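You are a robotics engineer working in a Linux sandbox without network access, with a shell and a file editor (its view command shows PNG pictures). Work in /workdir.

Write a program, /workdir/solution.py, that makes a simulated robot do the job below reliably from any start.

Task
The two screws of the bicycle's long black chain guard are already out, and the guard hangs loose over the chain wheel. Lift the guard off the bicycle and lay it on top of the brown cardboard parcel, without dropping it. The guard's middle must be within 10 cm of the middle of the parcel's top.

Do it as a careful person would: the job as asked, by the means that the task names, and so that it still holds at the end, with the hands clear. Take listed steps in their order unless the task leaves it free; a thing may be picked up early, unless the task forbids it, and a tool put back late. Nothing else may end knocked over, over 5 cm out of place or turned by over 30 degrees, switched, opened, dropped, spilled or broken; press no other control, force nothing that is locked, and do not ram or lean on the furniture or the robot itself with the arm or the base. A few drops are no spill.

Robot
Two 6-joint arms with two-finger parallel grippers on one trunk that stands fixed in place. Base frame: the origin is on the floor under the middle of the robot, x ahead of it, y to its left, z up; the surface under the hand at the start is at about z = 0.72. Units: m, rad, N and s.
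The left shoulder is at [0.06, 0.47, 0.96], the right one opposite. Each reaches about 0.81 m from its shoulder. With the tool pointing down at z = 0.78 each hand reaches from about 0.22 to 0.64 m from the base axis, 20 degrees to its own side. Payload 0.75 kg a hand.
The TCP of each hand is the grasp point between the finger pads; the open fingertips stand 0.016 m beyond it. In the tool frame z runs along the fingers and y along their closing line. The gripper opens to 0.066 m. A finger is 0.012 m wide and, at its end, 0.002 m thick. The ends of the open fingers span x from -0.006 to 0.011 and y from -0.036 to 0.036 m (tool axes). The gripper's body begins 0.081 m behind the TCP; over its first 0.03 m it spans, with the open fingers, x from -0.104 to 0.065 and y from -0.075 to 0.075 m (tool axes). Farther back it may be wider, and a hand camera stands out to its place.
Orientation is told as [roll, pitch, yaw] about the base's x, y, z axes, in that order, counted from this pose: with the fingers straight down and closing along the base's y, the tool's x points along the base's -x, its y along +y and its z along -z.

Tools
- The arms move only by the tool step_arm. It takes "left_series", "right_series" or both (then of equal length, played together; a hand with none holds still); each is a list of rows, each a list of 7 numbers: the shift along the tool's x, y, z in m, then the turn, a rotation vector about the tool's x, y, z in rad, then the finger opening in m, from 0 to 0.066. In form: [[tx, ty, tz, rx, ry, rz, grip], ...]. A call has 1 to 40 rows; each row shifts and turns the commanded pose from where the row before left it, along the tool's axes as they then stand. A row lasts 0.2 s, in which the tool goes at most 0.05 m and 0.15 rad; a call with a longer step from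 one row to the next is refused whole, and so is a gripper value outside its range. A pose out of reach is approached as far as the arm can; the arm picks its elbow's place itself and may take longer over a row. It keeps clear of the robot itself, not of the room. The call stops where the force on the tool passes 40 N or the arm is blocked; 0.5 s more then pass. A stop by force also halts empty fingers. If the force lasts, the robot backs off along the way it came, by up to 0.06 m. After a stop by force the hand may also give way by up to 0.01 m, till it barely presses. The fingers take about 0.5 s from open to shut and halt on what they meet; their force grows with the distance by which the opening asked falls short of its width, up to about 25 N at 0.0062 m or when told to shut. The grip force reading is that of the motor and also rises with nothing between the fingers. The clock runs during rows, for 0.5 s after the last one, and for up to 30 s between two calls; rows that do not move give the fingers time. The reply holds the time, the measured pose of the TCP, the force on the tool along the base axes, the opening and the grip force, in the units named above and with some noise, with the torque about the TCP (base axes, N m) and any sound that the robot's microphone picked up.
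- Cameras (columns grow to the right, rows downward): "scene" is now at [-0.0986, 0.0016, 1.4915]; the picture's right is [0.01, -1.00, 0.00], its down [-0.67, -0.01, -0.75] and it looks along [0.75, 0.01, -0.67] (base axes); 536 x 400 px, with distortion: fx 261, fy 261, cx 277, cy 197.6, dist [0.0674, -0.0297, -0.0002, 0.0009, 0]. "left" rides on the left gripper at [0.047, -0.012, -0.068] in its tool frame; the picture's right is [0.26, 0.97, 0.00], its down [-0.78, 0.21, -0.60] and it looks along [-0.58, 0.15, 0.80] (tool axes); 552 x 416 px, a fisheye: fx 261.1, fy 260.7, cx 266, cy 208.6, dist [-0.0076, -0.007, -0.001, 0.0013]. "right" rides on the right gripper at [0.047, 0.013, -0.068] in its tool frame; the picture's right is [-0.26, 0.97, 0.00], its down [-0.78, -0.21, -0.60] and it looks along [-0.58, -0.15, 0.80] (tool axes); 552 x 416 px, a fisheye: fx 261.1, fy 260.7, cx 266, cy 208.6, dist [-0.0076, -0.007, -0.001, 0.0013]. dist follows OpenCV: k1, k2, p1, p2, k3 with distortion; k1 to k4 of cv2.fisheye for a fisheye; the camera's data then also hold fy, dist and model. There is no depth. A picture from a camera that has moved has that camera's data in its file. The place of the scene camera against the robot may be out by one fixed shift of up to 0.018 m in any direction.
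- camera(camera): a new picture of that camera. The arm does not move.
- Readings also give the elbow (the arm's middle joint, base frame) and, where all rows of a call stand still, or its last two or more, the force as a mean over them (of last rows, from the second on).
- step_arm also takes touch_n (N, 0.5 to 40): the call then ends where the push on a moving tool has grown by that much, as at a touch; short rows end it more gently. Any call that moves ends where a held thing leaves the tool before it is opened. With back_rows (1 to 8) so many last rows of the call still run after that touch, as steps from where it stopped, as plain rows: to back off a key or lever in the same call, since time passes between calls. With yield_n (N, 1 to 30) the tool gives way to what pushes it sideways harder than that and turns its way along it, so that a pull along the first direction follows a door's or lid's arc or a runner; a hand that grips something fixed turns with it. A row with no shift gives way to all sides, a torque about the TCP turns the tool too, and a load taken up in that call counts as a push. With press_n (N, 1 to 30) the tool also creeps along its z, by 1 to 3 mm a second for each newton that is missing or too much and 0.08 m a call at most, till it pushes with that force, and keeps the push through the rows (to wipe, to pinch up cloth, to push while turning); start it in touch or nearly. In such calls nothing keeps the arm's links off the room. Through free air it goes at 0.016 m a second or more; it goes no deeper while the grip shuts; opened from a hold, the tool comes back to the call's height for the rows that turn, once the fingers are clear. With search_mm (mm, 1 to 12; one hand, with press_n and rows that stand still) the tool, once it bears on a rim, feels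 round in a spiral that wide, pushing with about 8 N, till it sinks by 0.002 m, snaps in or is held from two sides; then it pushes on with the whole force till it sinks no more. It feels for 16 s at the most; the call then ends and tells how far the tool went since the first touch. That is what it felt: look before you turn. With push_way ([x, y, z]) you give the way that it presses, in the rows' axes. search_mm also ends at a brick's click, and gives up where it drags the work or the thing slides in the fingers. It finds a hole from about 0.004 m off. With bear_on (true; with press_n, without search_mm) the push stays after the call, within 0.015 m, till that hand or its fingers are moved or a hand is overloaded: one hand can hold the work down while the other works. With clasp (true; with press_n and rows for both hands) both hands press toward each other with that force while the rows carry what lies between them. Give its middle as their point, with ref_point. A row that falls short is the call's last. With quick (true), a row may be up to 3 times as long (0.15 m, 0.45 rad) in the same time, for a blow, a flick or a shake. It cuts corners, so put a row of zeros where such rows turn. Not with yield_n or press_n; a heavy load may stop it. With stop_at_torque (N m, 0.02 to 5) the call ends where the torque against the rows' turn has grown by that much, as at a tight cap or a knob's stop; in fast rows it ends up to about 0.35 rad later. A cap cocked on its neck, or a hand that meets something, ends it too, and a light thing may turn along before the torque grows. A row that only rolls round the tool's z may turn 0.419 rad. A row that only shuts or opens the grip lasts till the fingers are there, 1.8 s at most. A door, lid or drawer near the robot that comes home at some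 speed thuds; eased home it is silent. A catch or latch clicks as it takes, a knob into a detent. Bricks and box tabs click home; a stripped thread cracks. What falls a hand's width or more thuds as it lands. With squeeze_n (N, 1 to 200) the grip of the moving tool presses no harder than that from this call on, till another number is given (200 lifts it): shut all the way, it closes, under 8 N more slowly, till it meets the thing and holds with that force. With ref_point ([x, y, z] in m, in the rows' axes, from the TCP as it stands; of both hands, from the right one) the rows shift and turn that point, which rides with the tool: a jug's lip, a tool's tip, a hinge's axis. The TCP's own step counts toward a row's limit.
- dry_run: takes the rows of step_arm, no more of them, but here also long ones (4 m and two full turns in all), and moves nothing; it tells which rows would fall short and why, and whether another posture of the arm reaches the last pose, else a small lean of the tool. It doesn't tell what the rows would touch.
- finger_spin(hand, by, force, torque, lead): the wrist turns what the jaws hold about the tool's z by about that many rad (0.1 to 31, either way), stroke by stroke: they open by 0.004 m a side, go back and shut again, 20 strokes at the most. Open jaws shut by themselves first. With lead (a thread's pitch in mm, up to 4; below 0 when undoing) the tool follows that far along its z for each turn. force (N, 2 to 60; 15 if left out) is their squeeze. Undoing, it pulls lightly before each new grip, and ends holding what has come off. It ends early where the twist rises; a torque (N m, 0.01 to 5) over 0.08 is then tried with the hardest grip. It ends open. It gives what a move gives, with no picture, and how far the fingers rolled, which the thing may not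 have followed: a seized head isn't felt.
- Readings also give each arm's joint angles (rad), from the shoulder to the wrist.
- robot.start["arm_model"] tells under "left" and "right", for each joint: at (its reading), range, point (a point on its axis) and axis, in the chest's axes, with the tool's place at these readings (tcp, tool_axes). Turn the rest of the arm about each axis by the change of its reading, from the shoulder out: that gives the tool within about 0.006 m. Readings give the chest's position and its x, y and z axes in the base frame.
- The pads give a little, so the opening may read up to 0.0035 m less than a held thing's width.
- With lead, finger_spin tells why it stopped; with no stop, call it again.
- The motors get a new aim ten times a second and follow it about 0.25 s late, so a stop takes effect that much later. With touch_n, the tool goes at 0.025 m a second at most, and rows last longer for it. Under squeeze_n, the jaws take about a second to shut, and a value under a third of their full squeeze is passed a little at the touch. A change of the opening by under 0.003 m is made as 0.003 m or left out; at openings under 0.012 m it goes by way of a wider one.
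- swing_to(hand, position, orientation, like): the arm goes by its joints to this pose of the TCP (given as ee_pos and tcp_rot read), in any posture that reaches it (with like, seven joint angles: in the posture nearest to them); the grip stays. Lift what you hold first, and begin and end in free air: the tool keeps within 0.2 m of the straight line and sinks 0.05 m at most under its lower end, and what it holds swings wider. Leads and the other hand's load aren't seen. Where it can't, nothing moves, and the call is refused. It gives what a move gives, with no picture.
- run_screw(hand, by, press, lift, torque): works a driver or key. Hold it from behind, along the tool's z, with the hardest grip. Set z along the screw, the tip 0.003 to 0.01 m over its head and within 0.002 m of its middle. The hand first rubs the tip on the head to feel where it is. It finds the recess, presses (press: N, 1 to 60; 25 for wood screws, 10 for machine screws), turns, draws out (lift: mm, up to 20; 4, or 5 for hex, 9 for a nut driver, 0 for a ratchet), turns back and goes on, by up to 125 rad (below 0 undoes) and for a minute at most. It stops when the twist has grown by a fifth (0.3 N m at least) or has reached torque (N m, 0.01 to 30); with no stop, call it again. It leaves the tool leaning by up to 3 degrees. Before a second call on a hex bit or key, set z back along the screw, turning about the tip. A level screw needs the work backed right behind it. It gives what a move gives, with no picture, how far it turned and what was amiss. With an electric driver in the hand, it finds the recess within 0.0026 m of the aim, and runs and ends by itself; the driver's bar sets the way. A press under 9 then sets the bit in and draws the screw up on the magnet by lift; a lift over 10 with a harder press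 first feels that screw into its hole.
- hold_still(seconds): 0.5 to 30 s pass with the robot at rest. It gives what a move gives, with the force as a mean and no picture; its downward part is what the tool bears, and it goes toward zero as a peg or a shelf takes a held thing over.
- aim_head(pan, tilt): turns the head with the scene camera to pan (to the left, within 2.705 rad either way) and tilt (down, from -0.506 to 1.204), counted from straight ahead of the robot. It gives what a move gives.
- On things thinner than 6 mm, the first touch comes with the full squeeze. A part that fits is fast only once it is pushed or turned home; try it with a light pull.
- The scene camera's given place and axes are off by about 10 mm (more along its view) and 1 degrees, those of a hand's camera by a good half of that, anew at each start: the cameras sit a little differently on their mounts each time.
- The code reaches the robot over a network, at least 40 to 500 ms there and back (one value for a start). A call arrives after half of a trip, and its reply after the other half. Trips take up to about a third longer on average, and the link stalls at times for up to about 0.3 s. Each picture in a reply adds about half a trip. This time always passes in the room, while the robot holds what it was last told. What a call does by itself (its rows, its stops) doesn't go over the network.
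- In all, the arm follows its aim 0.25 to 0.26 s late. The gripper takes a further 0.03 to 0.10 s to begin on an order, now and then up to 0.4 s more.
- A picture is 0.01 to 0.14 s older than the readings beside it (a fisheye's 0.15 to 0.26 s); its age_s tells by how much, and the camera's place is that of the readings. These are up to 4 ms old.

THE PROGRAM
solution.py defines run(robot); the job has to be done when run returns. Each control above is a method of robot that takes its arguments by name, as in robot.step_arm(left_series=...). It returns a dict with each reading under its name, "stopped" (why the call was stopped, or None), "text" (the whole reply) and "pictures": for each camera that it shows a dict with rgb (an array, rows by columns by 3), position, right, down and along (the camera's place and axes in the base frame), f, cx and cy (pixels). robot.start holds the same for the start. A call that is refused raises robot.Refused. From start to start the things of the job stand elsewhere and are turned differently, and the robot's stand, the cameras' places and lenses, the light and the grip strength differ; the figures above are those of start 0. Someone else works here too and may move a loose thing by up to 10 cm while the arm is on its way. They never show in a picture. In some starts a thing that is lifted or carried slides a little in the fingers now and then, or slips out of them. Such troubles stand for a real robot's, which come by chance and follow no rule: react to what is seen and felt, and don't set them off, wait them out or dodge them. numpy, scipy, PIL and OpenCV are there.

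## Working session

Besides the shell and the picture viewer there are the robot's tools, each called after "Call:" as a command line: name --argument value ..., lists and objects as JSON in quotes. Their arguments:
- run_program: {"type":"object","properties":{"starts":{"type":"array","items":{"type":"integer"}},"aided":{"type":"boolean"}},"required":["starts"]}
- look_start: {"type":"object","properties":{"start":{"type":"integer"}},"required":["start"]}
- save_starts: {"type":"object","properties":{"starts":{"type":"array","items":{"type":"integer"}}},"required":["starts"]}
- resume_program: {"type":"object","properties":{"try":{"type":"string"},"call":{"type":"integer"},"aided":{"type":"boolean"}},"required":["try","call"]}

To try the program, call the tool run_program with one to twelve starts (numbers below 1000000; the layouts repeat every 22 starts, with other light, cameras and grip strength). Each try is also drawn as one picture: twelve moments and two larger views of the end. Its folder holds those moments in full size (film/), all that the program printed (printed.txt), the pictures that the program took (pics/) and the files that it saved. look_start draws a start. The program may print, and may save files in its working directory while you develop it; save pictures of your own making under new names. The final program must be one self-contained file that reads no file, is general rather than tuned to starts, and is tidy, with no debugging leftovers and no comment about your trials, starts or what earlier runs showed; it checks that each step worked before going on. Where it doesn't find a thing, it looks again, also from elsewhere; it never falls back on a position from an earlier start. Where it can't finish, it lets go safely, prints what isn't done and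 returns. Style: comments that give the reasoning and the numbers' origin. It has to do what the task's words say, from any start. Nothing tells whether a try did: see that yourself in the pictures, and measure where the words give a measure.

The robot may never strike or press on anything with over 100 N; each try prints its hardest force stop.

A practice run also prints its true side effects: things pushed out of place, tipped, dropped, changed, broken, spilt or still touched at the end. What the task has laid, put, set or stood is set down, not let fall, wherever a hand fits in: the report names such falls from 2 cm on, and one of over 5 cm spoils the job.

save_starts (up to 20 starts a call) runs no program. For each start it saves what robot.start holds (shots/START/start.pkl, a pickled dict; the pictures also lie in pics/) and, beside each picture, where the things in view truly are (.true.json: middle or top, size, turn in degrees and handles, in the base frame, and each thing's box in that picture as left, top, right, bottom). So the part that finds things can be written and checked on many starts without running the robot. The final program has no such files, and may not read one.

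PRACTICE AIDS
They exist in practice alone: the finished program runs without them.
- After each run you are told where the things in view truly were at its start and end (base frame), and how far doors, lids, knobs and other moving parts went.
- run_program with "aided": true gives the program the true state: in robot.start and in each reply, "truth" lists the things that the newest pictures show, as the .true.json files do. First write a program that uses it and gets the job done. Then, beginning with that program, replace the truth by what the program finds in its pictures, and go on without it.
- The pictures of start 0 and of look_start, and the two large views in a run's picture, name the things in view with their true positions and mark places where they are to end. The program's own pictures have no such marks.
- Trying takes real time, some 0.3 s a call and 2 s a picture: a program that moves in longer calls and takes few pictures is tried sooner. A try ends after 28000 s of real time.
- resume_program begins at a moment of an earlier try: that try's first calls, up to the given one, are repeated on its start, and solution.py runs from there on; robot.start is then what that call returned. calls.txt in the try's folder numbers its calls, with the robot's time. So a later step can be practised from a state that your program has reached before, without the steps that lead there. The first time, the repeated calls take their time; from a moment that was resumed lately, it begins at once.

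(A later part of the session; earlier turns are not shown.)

Call:
run_program --starts '[0,22,44,66,88,110]' --aided true

```text
start 0: the program ran to its end; ended at 33 s after 21 calls; force stops 0; side effects: chain guard is still touched; picture: runs/016_start0/film.png
truly, at the start (base frame, m): chain guard middle [0.605, 0.323, 1.022], turned -92.0 degrees; parcel middle [0.441, -0.056, 0.795], turned 61.0 degrees; rear guard bracket middle [0.599, 0.437, 1.11], turned to 0.0 degrees (shut 0.0, open 0.0); right pedal middle [0.512, 0.332, 0.942], turned to 0.0 degrees (shut 0.0, open 360.0); front wheel middle [0.622, -0.421, 1.063], turned to -0.6 degrees (shut 0.0, open 360.0); rear sprocket middle [0.615, 0.697, 1.112], turned to -2.3 degrees (shut 0.0, open 360.0); rear brake stirrup middle [0.659, 0.342, 1.053], slid to -0.0 (shut 0.0, open 0.004); rear wheel middle [0.662, 0.697, 1.112], turned to 0.0 degrees (shut 0.0, open 360.0); flat screwdriver middle [0.406, -0.474, 0.731], turned -30.0 degrees
truly, at the end (base frame, m): chain guard middle [0.549, 0.324, 1.075], turned -92.0 degrees; parcel middle [0.441, -0.056, 0.795], turned 61.0 degrees; rear brake stirrup middle [0.659, 0.342, 1.053], slid to -0.0 (shut 0.0, open 0.004); pedal crank middle [0.648, 0.197, 1.058], turned to -8.9 degrees (shut 0.0, open 360.0); right pedal middle [0.512, 0.315, 0.924], turned to 0.0 degrees (shut 0.0, open 360.0); front guard bracket middle [0.607, 0.1, 1.087], turned to 0.0 degrees (shut 0.0, open 0.0); front wheel middle [0.621, -0.421, 1.062], turned to -0.6 degrees (shut 0.0, open 360.0); long brake rod middle [0.638, 0.015, 1.269], slid to -0.0 (shut -0.001, open 0.005); bicycle middle [0.661, 0.424, 1.34], turned -90.0 degrees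; left pedal middle [0.81, 0.079, 1.192], turned to 0.0 degrees (shut 0.0, open 360.0); rear wheel middle [0.661, 0.697, 1.112], turned to 0.0 degrees (shut 0.0, open 360.0); flat screwdriver middle [0.406, -0.474, 0.731], turned -30.0 degrees
truly, parts that move: rear guard bracket turns from 0 (shut) to 0 (open) degrees: 0 at the start, 0 to 0 on the way, -0 at the end; right pedal turns from 0 (shut) to 360 (open) degrees: 0 at the start, 0 to 0 on the way, 0 at the end; front wheel turns from 0 (shut) to 360 (open) degrees: -0.6 at the start, -0.6 to -0.6 on the way, -0.6 at the end; rear sprocket turns from 0 (shut) to 360 (open) degrees: -2.3 at the start, -21.3 to -2.3 on the way, -21.3 at the end; rear brake stirrup slides from 0 (shut) to 4 (open) mm: -0 at the start, -0 to -0 on the way, -0 at the end; rear wheel turns from 0 (shut) to 360 (open) degrees: 0 at the start, 0 to 0 on the way, 0 at the end; pedal crank turns from 0 (shut) to 360 (open) degrees: -1 at the start, -8.9 to -1 on the way, -8.9 at the end; long brake rod slides from -1 (shut) to 5 (open) mm: -0 at the start, -0 to -0 on the way, -0 at the end
uns/016_start0 {'d': (0, -0.3, 0.95), 'n': 200, 'lead': (0, 0, 0)}
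 [ 1  0 -9] [  9  -1 -13] 0.0385 [0.605, 0.324, 1.021] -92.0 108 [0.865, 1.178]
 [  3   1 -16] [ 16  -2 -17] 0.0367 [0.605, 0.324, 1.022] -93.0 109 [0.866, 1.177]
 [  4   2 -24] [ 25  -3 -24] 0.0356 [0.606, 0.324, 1.024] -93.0 111 [0.87, 1.177]
 [-5 -5 16] [12 -1 -5] 0.0301 [0.607, 0.318, 1.083] -94.0 129 [0.932, 1.234]
 [-1  0  4] [21 -2  2] 0.0299 [0.589, 0.323, 1.075] -92.0 128 [0.923, 1.227]
 [0 1 4] [19 -2  2] 0.0299 [0.549, 0.324, 1.075] -92.0 128 [0.925, 1.225]

start 22: the program ran to its end; ended at 36 s after 22 calls; force stops 0; side effects: none; picture: runs/016_start22/film.png
truly, at the start (base frame, m): chain guard middle [0.605, 0.323, 1.022], turned -92.0 degrees; parcel middle [0.441, -0.056, 0.795], turned 61.0 degrees; rear guard bracket middle [0.599, 0.437, 1.11], turned to 0.0 degrees (shut 0.0, open 0.0); right pedal middle [0.512, 0.332, 0.942], turned to 0.0 degrees (shut 0.0, open 360.0); front wheel middle [0.622, -0.421, 1.063], turned to -0.6 degrees (shut 0.0, open 360.0); rear sprocket middle [0.615, 0.697, 1.112], turned to -2.3 degrees (shut 0.0, open 360.0); rear brake stirrup middle [0.659, 0.342, 1.053], slid to -0.0 (shut 0.0, open 0.004); rear wheel middle [0.662, 0.697, 1.112], turned to 0.0 degrees (shut 0.0, open 360.0); flat screwdriver middle [0.406, -0.474, 0.731], turned -30.0 degrees
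truly, at the end (base frame, m): chain guard middle [0.602, 0.317, 1.012], turned -91.0 degrees; parcel middle [0.441, -0.056, 0.795], turned 61.0 degrees; rear brake stirrup middle [0.659, 0.342, 1.053], slid to -0.0 (shut 0.0, open 0.004); pedal crank middle [0.648, 0.197, 1.058], turned to -2.0 degrees (shut 0.0, open 360.0); right pedal middle [0.512, 0.33, 0.939], turned to 0.0 degrees (shut 0.0, open 360.0); front wheel middle [0.621, -0.421, 1.062], turned to -0.6 degrees (shut 0.0, open 360.0); long brake rod middle [0.638, 0.015, 1.269], slid to -0.0 (shut -0.001, open 0.005); bicycle middle [0.661, 0.424, 1.34], turned -90.0 degrees; left pedal middle [0.811, 0.064, 1.177], turned to 0.0 degrees (shut 0.0, open 360.0); rear sprocket middle [0.614, 0.697, 1.112], turned to -4.9 degrees (shut 0.0, open 360.0); rear wheel middle [0.661, 0.697, 1.112], turned to 0.0 degrees (shut 0.0, open 360.0); flat screwdriver middle [0.406, -0.474, 0.731], turned -30.0 degrees
truly, parts that move: rear guard bracket turns from 0 (shut) to 0 (open) degrees: 0 at the start, 0 to 0 on the way, -0 at the end; right pedal turns from 0 (shut) to 360 (open) degrees: 0 at the start, 0 to 0 on the way, 0 at the end; front wheel turns from 0 (shut) to 360 (open) degrees: -0.6 at the start, -0.6 to -0.6 on the way, -0.6 at the end; rear sprocket turns from 0 (shut) to 360 (open) degrees: -2.3 at the start, -4.9 to -2.3 on the way, -4.9 at the end; rear brake stirrup slides from 0 (shut) to 4 (open) mm: -0 at the start, -0 to -0 on the way, -0 at the end; rear wheel turns from 0 (shut) to 360 (open) degrees: 0 at the start, 0 to 0 on the way, 0 at the end; pedal crank turns from 0 (shut) to 360 (open) degrees: -1 at the start, -2 to -1 on the way, -2 at the end; long brake rod slides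 from -1 (shut) to 5 (open) mm: -0 at the start, -0 to -0 on the way, -0 at the end
ns/016_start22 {'d': (0, -0.3, 0.95), 'n': 10, 'lead': (0, 0, 0)}
 [ 1  0 -8] [13 -2 -6] 0.0391 [0.605, 0.323, 1.022] -92.0 107 [0.865, 1.178]
STOP [-5 -4  0] [-6  2 -1] 0.0235 [0.604, 0.318, 1.017] -91.0 101 [0.848, 1.186]
 [ -4  -4 -10] [-12  -1 -13] 0.0167 [0.604, 0.318, 1.018] -91.0 101 [0.848, 1.187]
 [3 4 3] [ 5 -1 -5] 0.0 [0.603, 0.317, 1.012] -91.0 100 [0.834, 1.19]
 [2 1 4] [20 -2  5] 0.0 [0.602, 0.317, 1.012] -91.0 100 [0.834, 1.19]
 [0 0 2] [17 -2  6] 0.0 [0.602, 0.317, 1.012] -91.0 100 [0.834, 1.19]

start 44: the program ran to its end; ended at 32 s after 21 calls; force stops 0; side effects: chain guard is still touched; picture: runs/016_start44/film.png
truly, at the start (base frame, m): chain guard middle [0.605, 0.323, 1.022], turned -92.0 degrees; parcel middle [0.441, -0.056, 0.795], turned 61.0 degrees; rear guard bracket middle [0.599, 0.437, 1.11], turned to 0.0 degrees (shut 0.0, open 0.0); right pedal middle [0.512, 0.332, 0.942], turned to 0.0 degrees (shut 0.0, open 360.0); front wheel middle [0.622, -0.421, 1.063], turned to -0.6 degrees (shut 0.0, open 360.0); rear sprocket middle [0.615, 0.697, 1.112], turned to -2.3 degrees (shut 0.0, open 360.0); rear brake stirrup middle [0.659, 0.342, 1.053], slid to -0.0 (shut 0.0, open 0.004); rear wheel middle [0.662, 0.697, 1.112], turned to 0.0 degrees (shut 0.0, open 360.0); flat screwdriver middle [0.406, -0.474, 0.731], turned -30.0 degrees
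truly, at the end (base frame, m): chain guard middle [0.549, 0.327, 1.069], turned -92.0 degrees; parcel middle [0.441, -0.056, 0.795], turned 61.0 degrees; rear brake stirrup middle [0.659, 0.342, 1.053], slid to -0.0 (shut 0.0, open 0.004); pedal crank middle [0.649, 0.197, 1.058], turned to -4.1 degrees (shut 0.0, open 360.0); right pedal middle [0.512, 0.325, 0.935], turned to 0.0 degrees (shut 0.0, open 360.0); front wheel middle [0.622, -0.421, 1.062], turned to -0.6 degrees (shut 0.0, open 360.0); bicycle middle [0.662, 0.424, 1.34], turned -90.0 degrees; long brake rod middle [0.639, 0.015, 1.269], slid to -0.0 (shut -0.001, open 0.005); left pedal middle [0.811, 0.069, 1.181], turned to 0.0 degrees (shut 0.0, open 360.0); rear wheel middle [0.662, 0.697, 1.112], turned to 0.0 degrees (shut 0.0, open 360.0); flat screwdriver middle [0.406, -0.474, 0.731], turned -30.0 degrees
truly, parts that move: rear guard bracket turns from 0 (shut) to 0 (open) degrees: 0 at the start, 0 to 0 on the way, -0 at the end; right pedal turns from 0 (shut) to 360 (open) degrees: 0 at the start, 0 to 0 on the way, 0 at the end; front wheel turns from 0 (shut) to 360 (open) degrees: -0.6 at the start, -0.6 to -0.6 on the way, -0.6 at the end; rear sprocket turns from 0 (shut) to 360 (open) degrees: -2.3 at the start, -9.8 to -2.3 on the way, -9.8 at the end; rear brake stirrup slides from 0 (shut) to 4 (open) mm: -0 at the start, -0 to -0 on the way, -0 at the end; rear wheel turns from 0 (shut) to 360 (open) degrees: 0 at the start, 0 to 0 on the way, 0 at the end; pedal crank turns from 0 (shut) to 360 (open) degrees: -1 at the start, -4.1 to -1 on the way, -4.1 at the end; long brake rod slides from -1 (shut) to 5 (open) mm: -0 at the start, -0 to -0 on the way, -0 at the end
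ns/016_start44 {'d': (0, -0.3, 0.95), 'n': 200, 'lead': (0, -4, -4)}
 [ 0  1 -6] [  1  -2 -14] 0.0384 [0.605, 0.324, 1.022] -92.0 108 [0.866, 1.178]
 [  0   3 -10] [ -2  -2 -18] 0.0366 [0.605, 0.324, 1.024] -93.0 110 [0.87, 1.177]
 [-2 -4 -3] [10  0 -7] 0.0339 [0.606, 0.321, 1.042] -94.0 117 [0.904, 1.18]
 [-2 -3 -2] [  2  -1 -15] 0.0339 [0.604, 0.325, 1.06] -95.0 119 [0.935, 1.184]
 [ 1  2 10] [21 -2  1] 0.0312 [0.591, 0.325, 1.076] -91.0 125 [0.924, 1.228]
 [0 3 3] [19 -2  2] 0.0312 [0.549, 0.327, 1.069] -92.0 125 [0.918, 1.219]

start 66: the program ran to its end; ended at 37 s after 21 calls; force stops 0; side effects: none; picture: runs/016_start66/film.png
truly, at the start (base frame, m): chain guard middle [0.605, 0.323, 1.022], turned -92.0 degrees; parcel middle [0.441, -0.056, 0.795], turned 61.0 degrees; rear guard bracket middle [0.599, 0.437, 1.11], turned to 0.0 degrees (shut 0.0, open 0.0); right pedal middle [0.512, 0.332, 0.942], turned to 0.0 degrees (shut 0.0, open 360.0); front wheel middle [0.622, -0.421, 1.063], turned to -0.6 degrees (shut 0.0, open 360.0); rear sprocket middle [0.615, 0.697, 1.112], turned to -2.3 degrees (shut 0.0, open 360.0); rear brake stirrup middle [0.659, 0.342, 1.053], slid to -0.0 (shut 0.0, open 0.004); rear wheel middle [0.662, 0.697, 1.112], turned to 0.0 degrees (shut 0.0, open 360.0); flat screwdriver middle [0.406, -0.474, 0.731], turned -30.0 degrees
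truly, at the end (base frame, m): chain guard middle [0.603, 0.317, 1.016], turned -91.0 degrees; parcel middle [0.441, -0.056, 0.795], turned 61.0 degrees; rear brake stirrup middle [0.659, 0.342, 1.053], slid to -0.0 (shut 0.0, open 0.004); pedal crank middle [0.648, 0.197, 1.058], turned to -1.6 degrees (shut 0.0, open 360.0); right pedal middle [0.512, 0.331, 0.94], turned to 0.0 degrees (shut 0.0, open 360.0); front wheel middle [0.621, -0.421, 1.062], turned to -0.6 degrees (shut 0.0, open 360.0); long brake rod middle [0.638, 0.015, 1.269], slid to -0.0 (shut -0.001, open 0.005); bicycle middle [0.661, 0.424, 1.34], turned -90.0 degrees; left pedal middle [0.81, 0.063, 1.176], turned to 0.0 degrees (shut 0.0, open 360.0); rear wheel middle [0.661, 0.697, 1.112], turned to 0.0 degrees (shut 0.0, open 360.0); flat screwdriver middle [0.406, -0.474, 0.731], turned -30.0 degrees
truly, parts that move: rear guard bracket turns from 0 (shut) to 0 (open) degrees: 0 at the start, 0 to 0 on the way, -0 at the end; right pedal turns from 0 (shut) to 360 (open) degrees: 0 at the start, 0 to 0 on the way, 0 at the end; front wheel turns from 0 (shut) to 360 (open) degrees: -0.6 at the start, -0.6 to -0.6 on the way, -0.6 at the end; rear sprocket turns from 0 (shut) to 360 (open) degrees: -2.3 at the start, -3.8 to -2.3 on the way, -3.8 at the end; rear brake stirrup slides from 0 (shut) to 4 (open) mm: -0 at the start, -0 to -0 on the way, -0 at the end; rear wheel turns from 0 (shut) to 360 (open) degrees: 0 at the start, 0 to 0 on the way, 0 at the end; pedal crank turns from 0 (shut) to 360 (open) degrees: -1 at the start, -1.6 to -1 on the way, -1.6 at the end; long brake rod slides from -1 (shut) to 5 (open) mm: -0 at the start, -0 to -0 on the way, -0 at the end
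ns/016_start66 {'d': (0, -0.3, 0.95), 'n': 10, 'lead': (0, -4, -4)}
 [ 1  1 -5] [  3  -2 -11] 0.0387 [0.605, 0.323, 1.022] -92.0 107 [0.866, 1.178]
 [ 0  0 -4] [ 6  0 -8] 0.0347 [0.605, 0.324, 1.023] -92.0 107 [0.868, 1.178]
STOP [-2 -4  5] [-6  0 -4] 0.0133 [0.603, 0.317, 1.016] -91.0 101 [0.844, 1.187]
 [ 1  0 -6] [  2  -1 -10] 0.0 [0.603, 0.317, 1.016] -91.0 101 [0.844, 1.187]
 [0 0 3] [19 -1  6] 0.0 [0.603, 0.317, 1.016] -91.0 101 [0.844, 1.187]
 [0 0 2] [17 -3  4] 0.0 [0.603, 0.317, 1.016] -91.0 101 [0.844, 1.187]

start 88: the program ran to its end; ended at 36 s after 21 calls; force stops 0; side effects: chain guard is still touched; picture: runs/016_start88/film.png
truly, at the start (base frame, m): chain guard middle [0.605, 0.323, 1.022], turned -92.0 degrees; parcel middle [0.441, -0.056, 0.795], turned 61.0 degrees; rear guard bracket middle [0.599, 0.437, 1.11], turned to 0.0 degrees (shut 0.0, open 0.0); right pedal middle [0.512, 0.332, 0.942], turned to 0.0 degrees (shut 0.0, open 360.0); front wheel middle [0.622, -0.421, 1.063], turned to -0.6 degrees (shut 0.0, open 360.0); rear sprocket middle [0.615, 0.697, 1.112], turned to -2.3 degrees (shut 0.0, open 360.0); rear brake stirrup middle [0.659, 0.342, 1.053], slid to -0.0 (shut 0.0, open 0.004); rear wheel middle [0.662, 0.697, 1.112], turned to 0.0 degrees (shut 0.0, open 360.0); flat screwdriver middle [0.406, -0.474, 0.731], turned -30.0 degrees
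truly, at the end (base frame, m): chain guard middle [0.537, 0.326, 1.067], turned -83.0 degrees; parcel middle [0.441, -0.056, 0.795], turned 61.0 degrees; rear brake stirrup middle [0.659, 0.342, 1.053], slid to -0.0 (shut 0.0, open 0.004); pedal crank middle [0.649, 0.197, 1.058], turned to -4.6 degrees (shut 0.0, open 360.0); right pedal middle [0.512, 0.324, 0.934], turned to 0.0 degrees (shut 0.0, open 360.0); front wheel middle [0.622, -0.421, 1.062], turned to -0.6 degrees (shut 0.0, open 360.0); long brake rod middle [0.639, 0.015, 1.269], slid to -0.0 (shut -0.001, open 0.005); bicycle middle [0.662, 0.424, 1.34], turned -90.0 degrees; left pedal middle [0.811, 0.07, 1.183], turned to 0.0 degrees (shut 0.0, open 360.0); rear sprocket middle [0.615, 0.697, 1.112], turned to -11.1 degrees (shut 0.0, open 360.0); rear wheel middle [0.662, 0.697, 1.112], turned to 0.0 degrees (shut 0.0, open 360.0); flat screwdriver middle [0.406, -0.474, 0.731], turned -30.0 degrees
truly, parts that move: rear guard bracket turns from 0 (shut) to 0 (open) degrees: 0 at the start, 0 to 0 on the way, -0 at the end; right pedal turns from 0 (shut) to 360 (open) degrees: 0 at the start, 0 to 0 on the way, 0 at the end; front wheel turns from 0 (shut) to 360 (open) degrees: -0.6 at the start, -0.6 to -0.6 on the way, -0.6 at the end; rear sprocket turns from 0 (shut) to 360 (open) degrees: -2.3 at the start, -11.1 to -2.3 on the way, -11.1 at the end; rear brake stirrup slides from 0 (shut) to 4 (open) mm: -0 at the start, -0 to -0 on the way, -0 at the end; rear wheel turns from 0 (shut) to 360 (open) degrees: 0 at the start, 0 to 0 on the way, 0 at the end; pedal crank turns from 0 (shut) to 360 (open) degrees: -1 at the start, -4.6 to -1 on the way, -4.6 at the end; long brake rod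 slides from -1 (shut) to 5 (open) mm: -0 at the start, -0 to -0 on the way, -0 at the end
ns/016_start88 {'d': (0, -0.3, 0.95), 'n': 200, 'lead': (-14, 0, 0)}
 [ 2  2 -6] [-16   3  -9] 0.0355 [0.605, 0.323, 1.021] -92.0 107 [0.865, 1.178]
 [  4   3 -13] [-11   2 -18] 0.0334 [0.605, 0.324, 1.023] -93.0 109 [0.868, 1.177]
 [-3  1  0] [  5   2 -13] 0.0321 [0.601, 0.327, 1.045] -92.0 115 [0.912, 1.178]
 [-3 -5 -2] [  4   0 -11] 0.0321 [0.592, 0.324, 1.058] -90.0 113 [0.934, 1.183]
 [-1 -4  8] [23 -3  5] 0.0319 [0.57, 0.326, 1.072] -86.0 112 [0.946, 1.198]
 [2 3 5] [21 -3  4] 0.0298 [0.537, 0.327, 1.067] -83.0 116 [0.911, 1.223]

start 110: the program ran to its end; ended at 39 s after 23 calls; force stops 0; side effects: chain guard is still touched; picture: runs/016_start110/film.png
truly, at the start (base frame, m): chain guard middle [0.605, 0.323, 1.022], turned -92.0 degrees; parcel middle [0.441, -0.056, 0.795], turned 61.0 degrees; rear guard bracket middle [0.599, 0.437, 1.11], turned to 0.0 degrees (shut 0.0, open 0.0); right pedal middle [0.512, 0.332, 0.942], turned to 0.0 degrees (shut 0.0, open 360.0); front wheel middle [0.622, -0.421, 1.063], turned to -0.6 degrees (shut 0.0, open 360.0); stand catch middle [0.58, 0.731, 1.092], turned to -0.0 degrees (shut 0.0, open 90.0); rear sprocket middle [0.615, 0.697, 1.112], turned to -2.3 degrees (shut 0.0, open 360.0); rear brake stirrup middle [0.659, 0.342, 1.053], slid to -0.0 (shut 0.0, open 0.004); rear wheel middle [0.662, 0.697, 1.112], turned to 0.0 degrees (shut 0.0, open 360.0); flat screwdriver middle [0.406, -0.474, 0.731], turned -30.0 degrees
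truly, at the end (base frame, m): chain guard middle [0.545, 0.308, 1.068], turned -94.0 degrees; parcel middle [0.441, -0.056, 0.795], turned 61.0 degrees; rear brake stirrup middle [0.659, 0.342, 1.053], slid to -0.0 (shut 0.0, open 0.004); pedal crank middle [0.649, 0.197, 1.058], turned to -1.5 degrees (shut 0.0, open 360.0); right pedal middle [0.512, 0.331, 0.941], turned to 0.0 degrees (shut 0.0, open 360.0); long brake rod middle [0.639, 0.015, 1.269], slid to -0.0 (shut -0.001, open 0.005); front wheel middle [0.622, -0.421, 1.062], turned to -0.6 degrees (shut 0.0, open 360.0); bicycle middle [0.662, 0.424, 1.34], turned -90.0 degrees; left pedal middle [0.811, 0.063, 1.176], turned to 0.0 degrees (shut 0.0, open 360.0); flat screwdriver middle [0.406, -0.474, 0.731], turned -30.0 degrees; rear wheel middle [0.662, 0.697, 1.112], turned to 0.0 degrees (shut 0.0, open 360.0)
truly, parts that move: rear guard bracket turns from 0 (shut) to 0 (open) degrees: 0 at the start, 0 to 0 on the way, -0 at the end; right pedal turns from 0 (shut) to 360 (open) degrees: 0 at the start, 0 to 0 on the way, 0 at the end; front wheel turns from 0 (shut) to 360 (open) degrees: -0.6 at the start, -0.6 to -0.6 on the way, -0.6 at the end; stand catch turns from 0 (shut) to 90 (open) degrees: -0 at the start, -0 to -0 on the way, -0 at the end; rear sprocket turns from 0 (shut) to 360 (open) degrees: -2.3 at the start, -3.6 to -2.3 on the way, -3.6 at the end; rear brake stirrup slides from 0 (shut) to 4 (open) mm: -0 at the start, -0 to -0 on the way, -0 at the end; rear wheel turns from 0 (shut) to 360 (open) degrees: 0 at the start, 0 to 0 on the way, 0 at the end; pedal crank turns from 0 (shut) to 360 (open) degrees: -1 at the start, -1.5 to -1 on the way, -1.5 at the end
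s/016_start110 {'d': (0.3, -0.35, 0.9), 'n': 15, 'lead': (0, -4, -4)}
 [ 1  4 -6] [  0  -1 -13] 0.0381 [0.605, 0.324, 1.023] -92.0 108 [0.868, 1.178]
 [  2   6 -10] [ -6   2 -20] 0.0372 [0.605, 0.324, 1.025] -93.0 109 [0.873, 1.178]
 [  5   9 -16] [  2   8 -21] 0.0363 [0.606, 0.323, 1.035] -93.0 113 [0.892, 1.178]
 [ -7 -14  15] [  4   0 -14] 0.0315 [0.604, 0.293, 1.076] -97.0 125 [0.92, 1.232]
 [-2 -3  6] [21 -4  1] 0.0315 [0.586, 0.305, 1.071] -95.0 124 [0.914, 1.228]
 [-1  1  4] [18 -2  2] 0.0315 [0.546, 0.308, 1.068] -94.0 124 [0.912, 1.224]
```

```bash
cd /workdir; ls; ls dev; cat dev/mk.sh; cat dev/p1_geom.py dev/p2_view.py
```

```text
dev
pics
runs
shots
solution.py
start0
tab.py
G0.pkl
ba2.pkl
base.py
bk.py
cl.py
cl2.py
data.py
dbg.py
e1.py
e10.py
e11.py
e12.py
e2.py
e3.py
e4.py
e5.py
e6.py
e7.py
e8.py
e9.py
fing.py
fing2.py
g1.py
g2.py
gfit.pkl
hdr.py
mk.sh
mont.py
ov.py
p1_geom.py
p2_view.py
p3_models.py
p3b_models.py
p4_arm.py
p5_find.py
p6_hand.py
sfm.py
t1.py
t2.py
t3.py
t4.py
t5.py
tf.py
vb.py
vf.py
vl.py
xh.py
cd /workdir/dev; cat p1_geom.py p2_view.py p3_models.py p3b_models.py p4_arm.py p5_find.py p6_hand.py "$@" > ../solution.py
import cv2
import numpy as np
from scipy.ndimage import map_coordinates
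from scipy.spatial import cKDTree
from scipy.spatial.transform import Rotation

X, Y, Z = np.eye(3)
HANDS = ("left", "right")
DOWN = np.diag([-1.0, 1, -1])                # tool axes at a read orientation of zero
TABLE = 0.72                                # height of the counter (robot's description)


# ---------------------------------------------------------------- poses (4 x 4 matrices)

def unit(v):
    v = np.asarray(v, float)
    return v / (np.linalg.norm(v, axis=-1, keepdims=True) + 1e-12)


def pose(rotation=np.eye(3), position=(0, 0, 0)):
    T = np.eye(4)
    T[:3, :3], T[:3, 3] = rotation, position
    return T


def turn(vector):
    vector = np.asarray(vector, float)
    return Rotation.from_rotvec(vector.reshape(-1, 3)).as_matrix().reshape(vector.shape + (3,))


def turn_of(rotation):
    return Rotation.from_matrix(rotation).as_rotvec()


def inverse(T):
    return pose(T[:3, :3].T, -T[:3, :3].T @ T[:3, 3])


def apply(T, points):
    """Points carried by one pose, or by each pose of a stack."""
    points = np.asarray(points)
    moved = np.atleast_2d(points) @ np.swapaxes(T[..., :3, :3], -1, -2) + T[..., None, :3, 3]
    return moved[..., 0, :] if points.ndim == 1 else moved


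def shifted(T, by):
    return pose(T[:3, :3], T[:3, 3] + by)


def axes(z, y):
    """The rotation with this z axis whose y axis is nearest to y."""
    z = unit(z)
    x = unit(np.cross(y, z))
    return np.column_stack([x, np.cross(z, x), z])


def nudged(T, steps, pivot):
    """T after steps (shift, turn about pivot), all in T's own axes; one step or a stack."""
    steps = np.asarray(steps)
    D = np.zeros(steps.shape[:-1] + (4, 4))
    D[..., :3, :3] = turn(steps[..., 3:])
    D[..., :3, 3] = steps[..., :3] + pivot - D[..., :3, :3] @ pivot
    D[..., 3, 3] = 1
    return T @ D


def along(corners, step):
    """Evenly spaced points on a polyline, and the direction at each."""
    corners = np.asarray(corners, float)
    legs = np.diff(corners, axis=0)
    run = np.r_[0, np.cumsum(np.linalg.norm(legs, axis=1))]
    count = max(1, round(run[-1] / step))
    at = (np.arange(count) + 0.5) * run[-1] / count
    points = np.column_stack([np.interp(at, run, c) for c in corners.T])
    return points, unit(legs[np.searchsorted(run, at) - 1])


# ---------------------------------------------------------------- pictures

BINS = 16                                   # directions of an edge's bright side


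class View:
    """One picture, its lens, and maps of its edges."""

    def __init__(self, picture):
        self.lens = picture
        frame = np.column_stack([picture["right"], picture["down"], picture["along"]])
        self.place = pose(Rotation.from_matrix(frame).as_matrix(), picture["position"])
        rgb = np.asarray(picture["rgb"], np.float32)
        self.height, self.width = rgb.shape[:2]
        self.usable = np.zeros(rgb.shape[:2], np.uint8)
        self.usable[2:-2, 2:-2] = 1
        if picture.get("model") == "fisheye":   # its picture is black beyond 285 px
            v, u = np.indices(rgb.shape[:2])
            self.usable[np.hypot(u - picture["cx"], v - picture["cy"]) > 278] = 0
        # The counter is white marble, so the brightest tenth gives exposure and colour cast.
        grey = rgb.mean(2)
        white = rgb[grey >= np.percentile(grey[self.usable > 0], 90)].mean(0)
        self.colour = cv2.GaussianBlur(rgb / (white + 1), (0, 0), 1.0)
        self.grey = self.colour.mean(2)
        # Cardboard: red exceeds blue by 0.11 to 0.17 of the sum, and green lies half way.
        red, green, blue = np.moveaxis(self.colour, -1, 0)
        warmth = (red - blue) / (3 * self.grey + 0.05)
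        self.cardboard = (np.clip((warmth - 0.05) / 0.04, 0, 1) * (self.grey > 0.24)
                          * (np.abs(green - 0.55 * red - 0.45 * blue) < 0.27 * (red - blue)))
        # The root lifts the weak edges between black parts.
        lifted = np.sqrt(self.grey + 0.01)
        self.slope = [cv2.Sobel(lifted, cv2.CV_32F, *d, scale=1 / 8) for d in ((1, 0), (0, 1))]
        self.fields = {}

    @property
    def eye(self):
        return self.place[:3, 3]

    def project(self, points):
        """Pixels of base-frame points; what the lens cannot see lands far outside."""
        k = self.lens["dist"]
        x, y, z = np.moveaxis((points - self.eye) @ self.place[:3, :3], -1, 0)
        if self.lens.get("model") == "fisheye":
            r = np.hypot(x, y) + 1e-9
            angle = np.minimum(np.arctan2(r, z), 1.5)
            a2 = angle * angle
            gain = angle * (1 + a2 * (k[0] + a2 * (k[1] + a2 * (k[2] + a2 * k[3])))) / r
            u, v = x * gain, y * gain
        else:
            z = np.maximum(z, 1e-3)
            x, y = x / z, y / z
            r2 = np.minimum(x * x + y * y, 2.5)     # the polynomial folds back farther out
            gain = 1 + r2 * (k[0] + r2 * (k[1] + r2 * k[4]))
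            u = x * gain + 2 * k[2] * x * y + k[3] * (r2 + 2 * x * x)
            v = y * gain + 2 * k[3] * x * y + k[2] * (r2 + 2 * y * y)
        return np.stack([self.lens["f"] * u + self.lens["cx"],
                         self.lens["fy"] * v + self.lens["cy"]], -1)

    def rays(self, pixels):
        """Base-frame directions of pixels."""
        lens = self.lens
        K = np.array([[lens["f"], 0, lens["cx"]], [0, lens["fy"], lens["cy"]], [0, 0, 1]])
        model = cv2.fisheye if lens.get("model") == "fisheye" else cv2
        flat = model.undistortPoints(np.asarray(pixels, float).reshape(-1, 1, 2), K,
                                     np.asarray(lens["dist"], float))[:, 0]
        return unit(np.column_stack([flat, np.ones(len(flat))])) @ self.place[:3, :3].T

    def cell(self, pixels):
        """Row and column of pixels; those outside fall on the unusable border."""
        return (np.clip(pixels[..., 1] + 0.5, 0, self.height - 1).astype(int),
                np.clip(pixels[..., 0] + 0.5, 0, self.width - 1).astype(int))

    def sees(self, points):
        return self.usable[self.cell(self.project(points))] > 0

    def bright(self, points):
        """The share of points that lie on something too bright to be black paint."""
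        cells = self.cell(self.project(points))
        return (np.clip((self.grey[cells] - 0.45) * 5, 0, 1) * self.usable[cells]).mean(-1)

    def hide_balls(self, centres, radii):
        for centre, radius, at in zip(centres, radii, self.project(centres)):
            far = np.linalg.norm(centre - self.eye)
            if np.abs(at).max() < 2000:
                cv2.circle(self.usable, tuple(map(int, at)), int(self.lens["f"] * radius / far), 0, -1)
        self.fields = {}

    def hide(self, points, margin):
        """Marks the hull of these points, widened by margin (px), as blocking the view."""
        hull = cv2.convexHull(np.clip(self.project(points), -3000, 3000).astype(np.int32))
        cv2.fillConvexPoly(self.usable, hull, 0)
        cv2.polylines(self.usable, [hull], True, 0, 2 * margin)
        self.fields = {}

    def field(self, spread):
        """Per direction: how well an edge within about `spread` px supports an outline."""
        if not self.fields:
            gx, gy = self.slope
            size = np.hypot(gx, gy) + 1e-9
            v, u = np.indices(size.shape, np.float32)
            crest = np.ones(size.shape, bool)
            for side in (1, -1):
                crest &= size >= cv2.remap(size, u + side * gx / size, v + side * gy / size,
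                                           cv2.INTER_LINEAR)
            # Saturating at a step of some 4 % of white makes faint and strong edges count alike.
            strength = crest * self.usable * size ** 2 / (size ** 2 + 0.014 ** 2)
            bearing = np.arctan2(gy, gx)
            lobes = np.array([strength * np.exp(12 * (np.cos(bearing - b * 2 * np.pi / BINS) - 1))
                              for b in range(BINS)], np.float32)
            # The background is mostly, but not always, the brighter side.
            self.fields[0] = lobes + 0.6 * np.roll(lobes, BINS // 2, 0)
        if spread not in self.fields:
            lobes = np.array([cv2.GaussianBlur(m, (0, 0), spread) for m in self.fields[0]])
            lobes = np.minimum(lobes * spread * 2.5, 1)
            lobes -= 0.7 * lobes.mean(0)            # clutter fits every direction, so none
            lobes[:, self.usable == 0] = 0.15       # hidden parts speak neither for nor against
            self.fields[spread] = lobes
        return self.fields[spread]


def edge_strip(corners, outward, step):
    """Rows (point, direction, outward direction) along an edge of a model."""
    points, ahead = along(corners, step)
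    out = outward(points, ahead) if callable(outward) else np.broadcast_to(outward, points.shape)
    return np.stack([points, ahead, out], 1)


def outline(view, edges, T):
    """Pixels, outward normals and pixels per metre of model edges at one pose or a stack."""
    at = view.project(apply(T, edges[:, 0]))
    ahead = view.project(apply(T, edges[:, 0] + 1e-3 * edges[:, 1])) - at
    out = view.project(apply(T, edges[:, 0] + 1e-3 * edges[:, 2])) - at
    normal = unit(ahead[..., ::-1] * [1, -1])
    normal *= np.where((normal * out).sum(-1, keepdims=True) < 0, -1, 1)
    return at, normal, 1e3 * np.linalg.norm(ahead, axis=-1)


def bin_of(normal):
    return np.round(np.arctan2(normal[..., 1], normal[..., 0]) * BINS / 2 / np.pi).astype(int) % BINS


def thinned(view, edges, T, count):
    """At most `count` edge points in sight, spread evenly over the picture."""
    at, _, scale = outline(view, edges, T)
    run = np.cumsum(scale * view.usable[view.cell(at)])
    if run[-1] <= 0:
        return edges[:0]
    return edges[np.unique(np.searchsorted(run, (np.arange(count) + 0.5) * run[-1] / count))]


def leverage(view, edges, T, pivot):
    """Outline, and how many pixels each point moves outward per unit of each step of T."""
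    at, normal, _ = outline(view, edges, T)
    moved = view.project(apply(nudged(T, 1e-4 * np.eye(6), pivot), edges[:, 0]))
    return at, normal, ((moved - at) * normal).sum(-1).T / 1e-4


def nearest_edges(view, at, normal, reach):
    """Offset (px) along each normal of the best edge within reach, and its weight."""
    offsets = np.arange(-reach - 1, reach + 1.01, 0.5)
    tangent = normal[:, ::-1] * [1, -1]
    grid = (at[:, None, None] + offsets[:, None, None] * normal[:, None, None]
            + np.arange(-2, 3)[:, None] * tangent[:, None, None])
    gx, gy = (map_coordinates(s, [grid[..., 1], grid[..., 0]], order=1).mean(2) for s in view.slope)
    across = gx * normal[:, :1] + gy * normal[:, 1:]
    size = np.abs(across)
    before, peak, after = size[:, :-2], size[:, 1:-1], size[:, 2:]
    weight = (peak ** 2 / (peak ** 2 + 0.01 ** 2) * (peak >= before) * (peak >= after)
              * (peak / (np.hypot(gx, gy)[:, 1:-1] + 1e-9)) ** 8
              * np.where(across[:, 1:-1] > 0, 1, 0.7) * np.exp(-(offsets[1:-1] / reach) ** 2))
    best = np.arange(len(at)), weight.argmax(1)
    fine = 0.25 * (after - before)[best] / ((2 * peak - before - after)[best] + 1e-9)
    return offsets[1:-1][best[1]] + np.clip(fine, -0.25, 0.25), weight[best] * view.usable[view.cell(at)]


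def align(view, model, T, doubt, pivot=np.zeros(3), spreads=(8, 5, 3, 2), swarm=2500):
    """Moves a model from about T until its outline lies on the picture's edges.

    `doubt` holds the standard deviations of T (shift, turn about pivot; own axes). A swarm
    of poses is narrowed on ever sharper edge maps, which gets past the bicycle's many false
    edges; least squares then gives the last fraction of a pixel. Returns the pose and the
    share of the outline that edges bear out.
    """
    doubt, pivot = np.asarray(doubt, float), np.asarray(pivot, float)
    prior = np.diag(doubt ** -2.0)
    chance = np.random.default_rng(0)
    steps = chance.normal(size=(3 * swarm, 6)) * doubt
    steps[0] = 0
    best = steps[0]
    for spread in np.repeat(spreads, 2):
        now = nudged(T, best, pivot)
        edges = thinned(view, model.edges(apply(inverse(now), view.eye)), now, 110)
        if len(edges) < 12:
            return T, 0.0
        _, normal, lever = leverage(view, edges, now, pivot)
        poses = nudged(T, steps, pivot)
        cells = view.cell(view.project(apply(poses, edges[:, 0])))
        merit = view.field(spread)[(bin_of(normal), *cells)].mean(1)
        merit -= model.misfit(view, poses) + 0.004 * ((steps / doubt) ** 2).sum(1)
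        leaders = steps[np.argsort(-merit)[:swarm // 40]]
        best = leaders[0]
        # Offspring scatter such that their outlines move by about the present spread.
        scatter = np.linalg.inv(lever.T @ lever / len(lever) / (0.4 * spread) ** 2 + 4 * prior)
        steps = np.vstack([leaders, np.repeat(leaders, 40, 0)
                           + chance.normal(size=(40 * len(leaders), 6)) @ np.linalg.cholesky(scatter).T])
    for reach in (4, 3, 3, 2, 2, 2):
        now = nudged(T, best, pivot)
        edges = thinned(view, model.edges(apply(inverse(now), view.eye)), now, 250)
        if len(edges) < 12:
            return T, 0.0
        at, normal, lever = leverage(view, edges, now, pivot)
        offset, weight = nearest_edges(view, at, normal, reach)
        # Neighbouring points err together, so each counts as if it were 3 px uncertain.
        trust = lever.T * weight / (1 + (2 * offset / reach) ** 2) / 3.0 ** 2
        best = best + np.linalg.solve(trust @ lever + prior, trust @ offset - prior @ best)
    return nudged(T, best, pivot), float(np.mean((weight > 0.25) & (np.abs(offset) < 1.5)))
```

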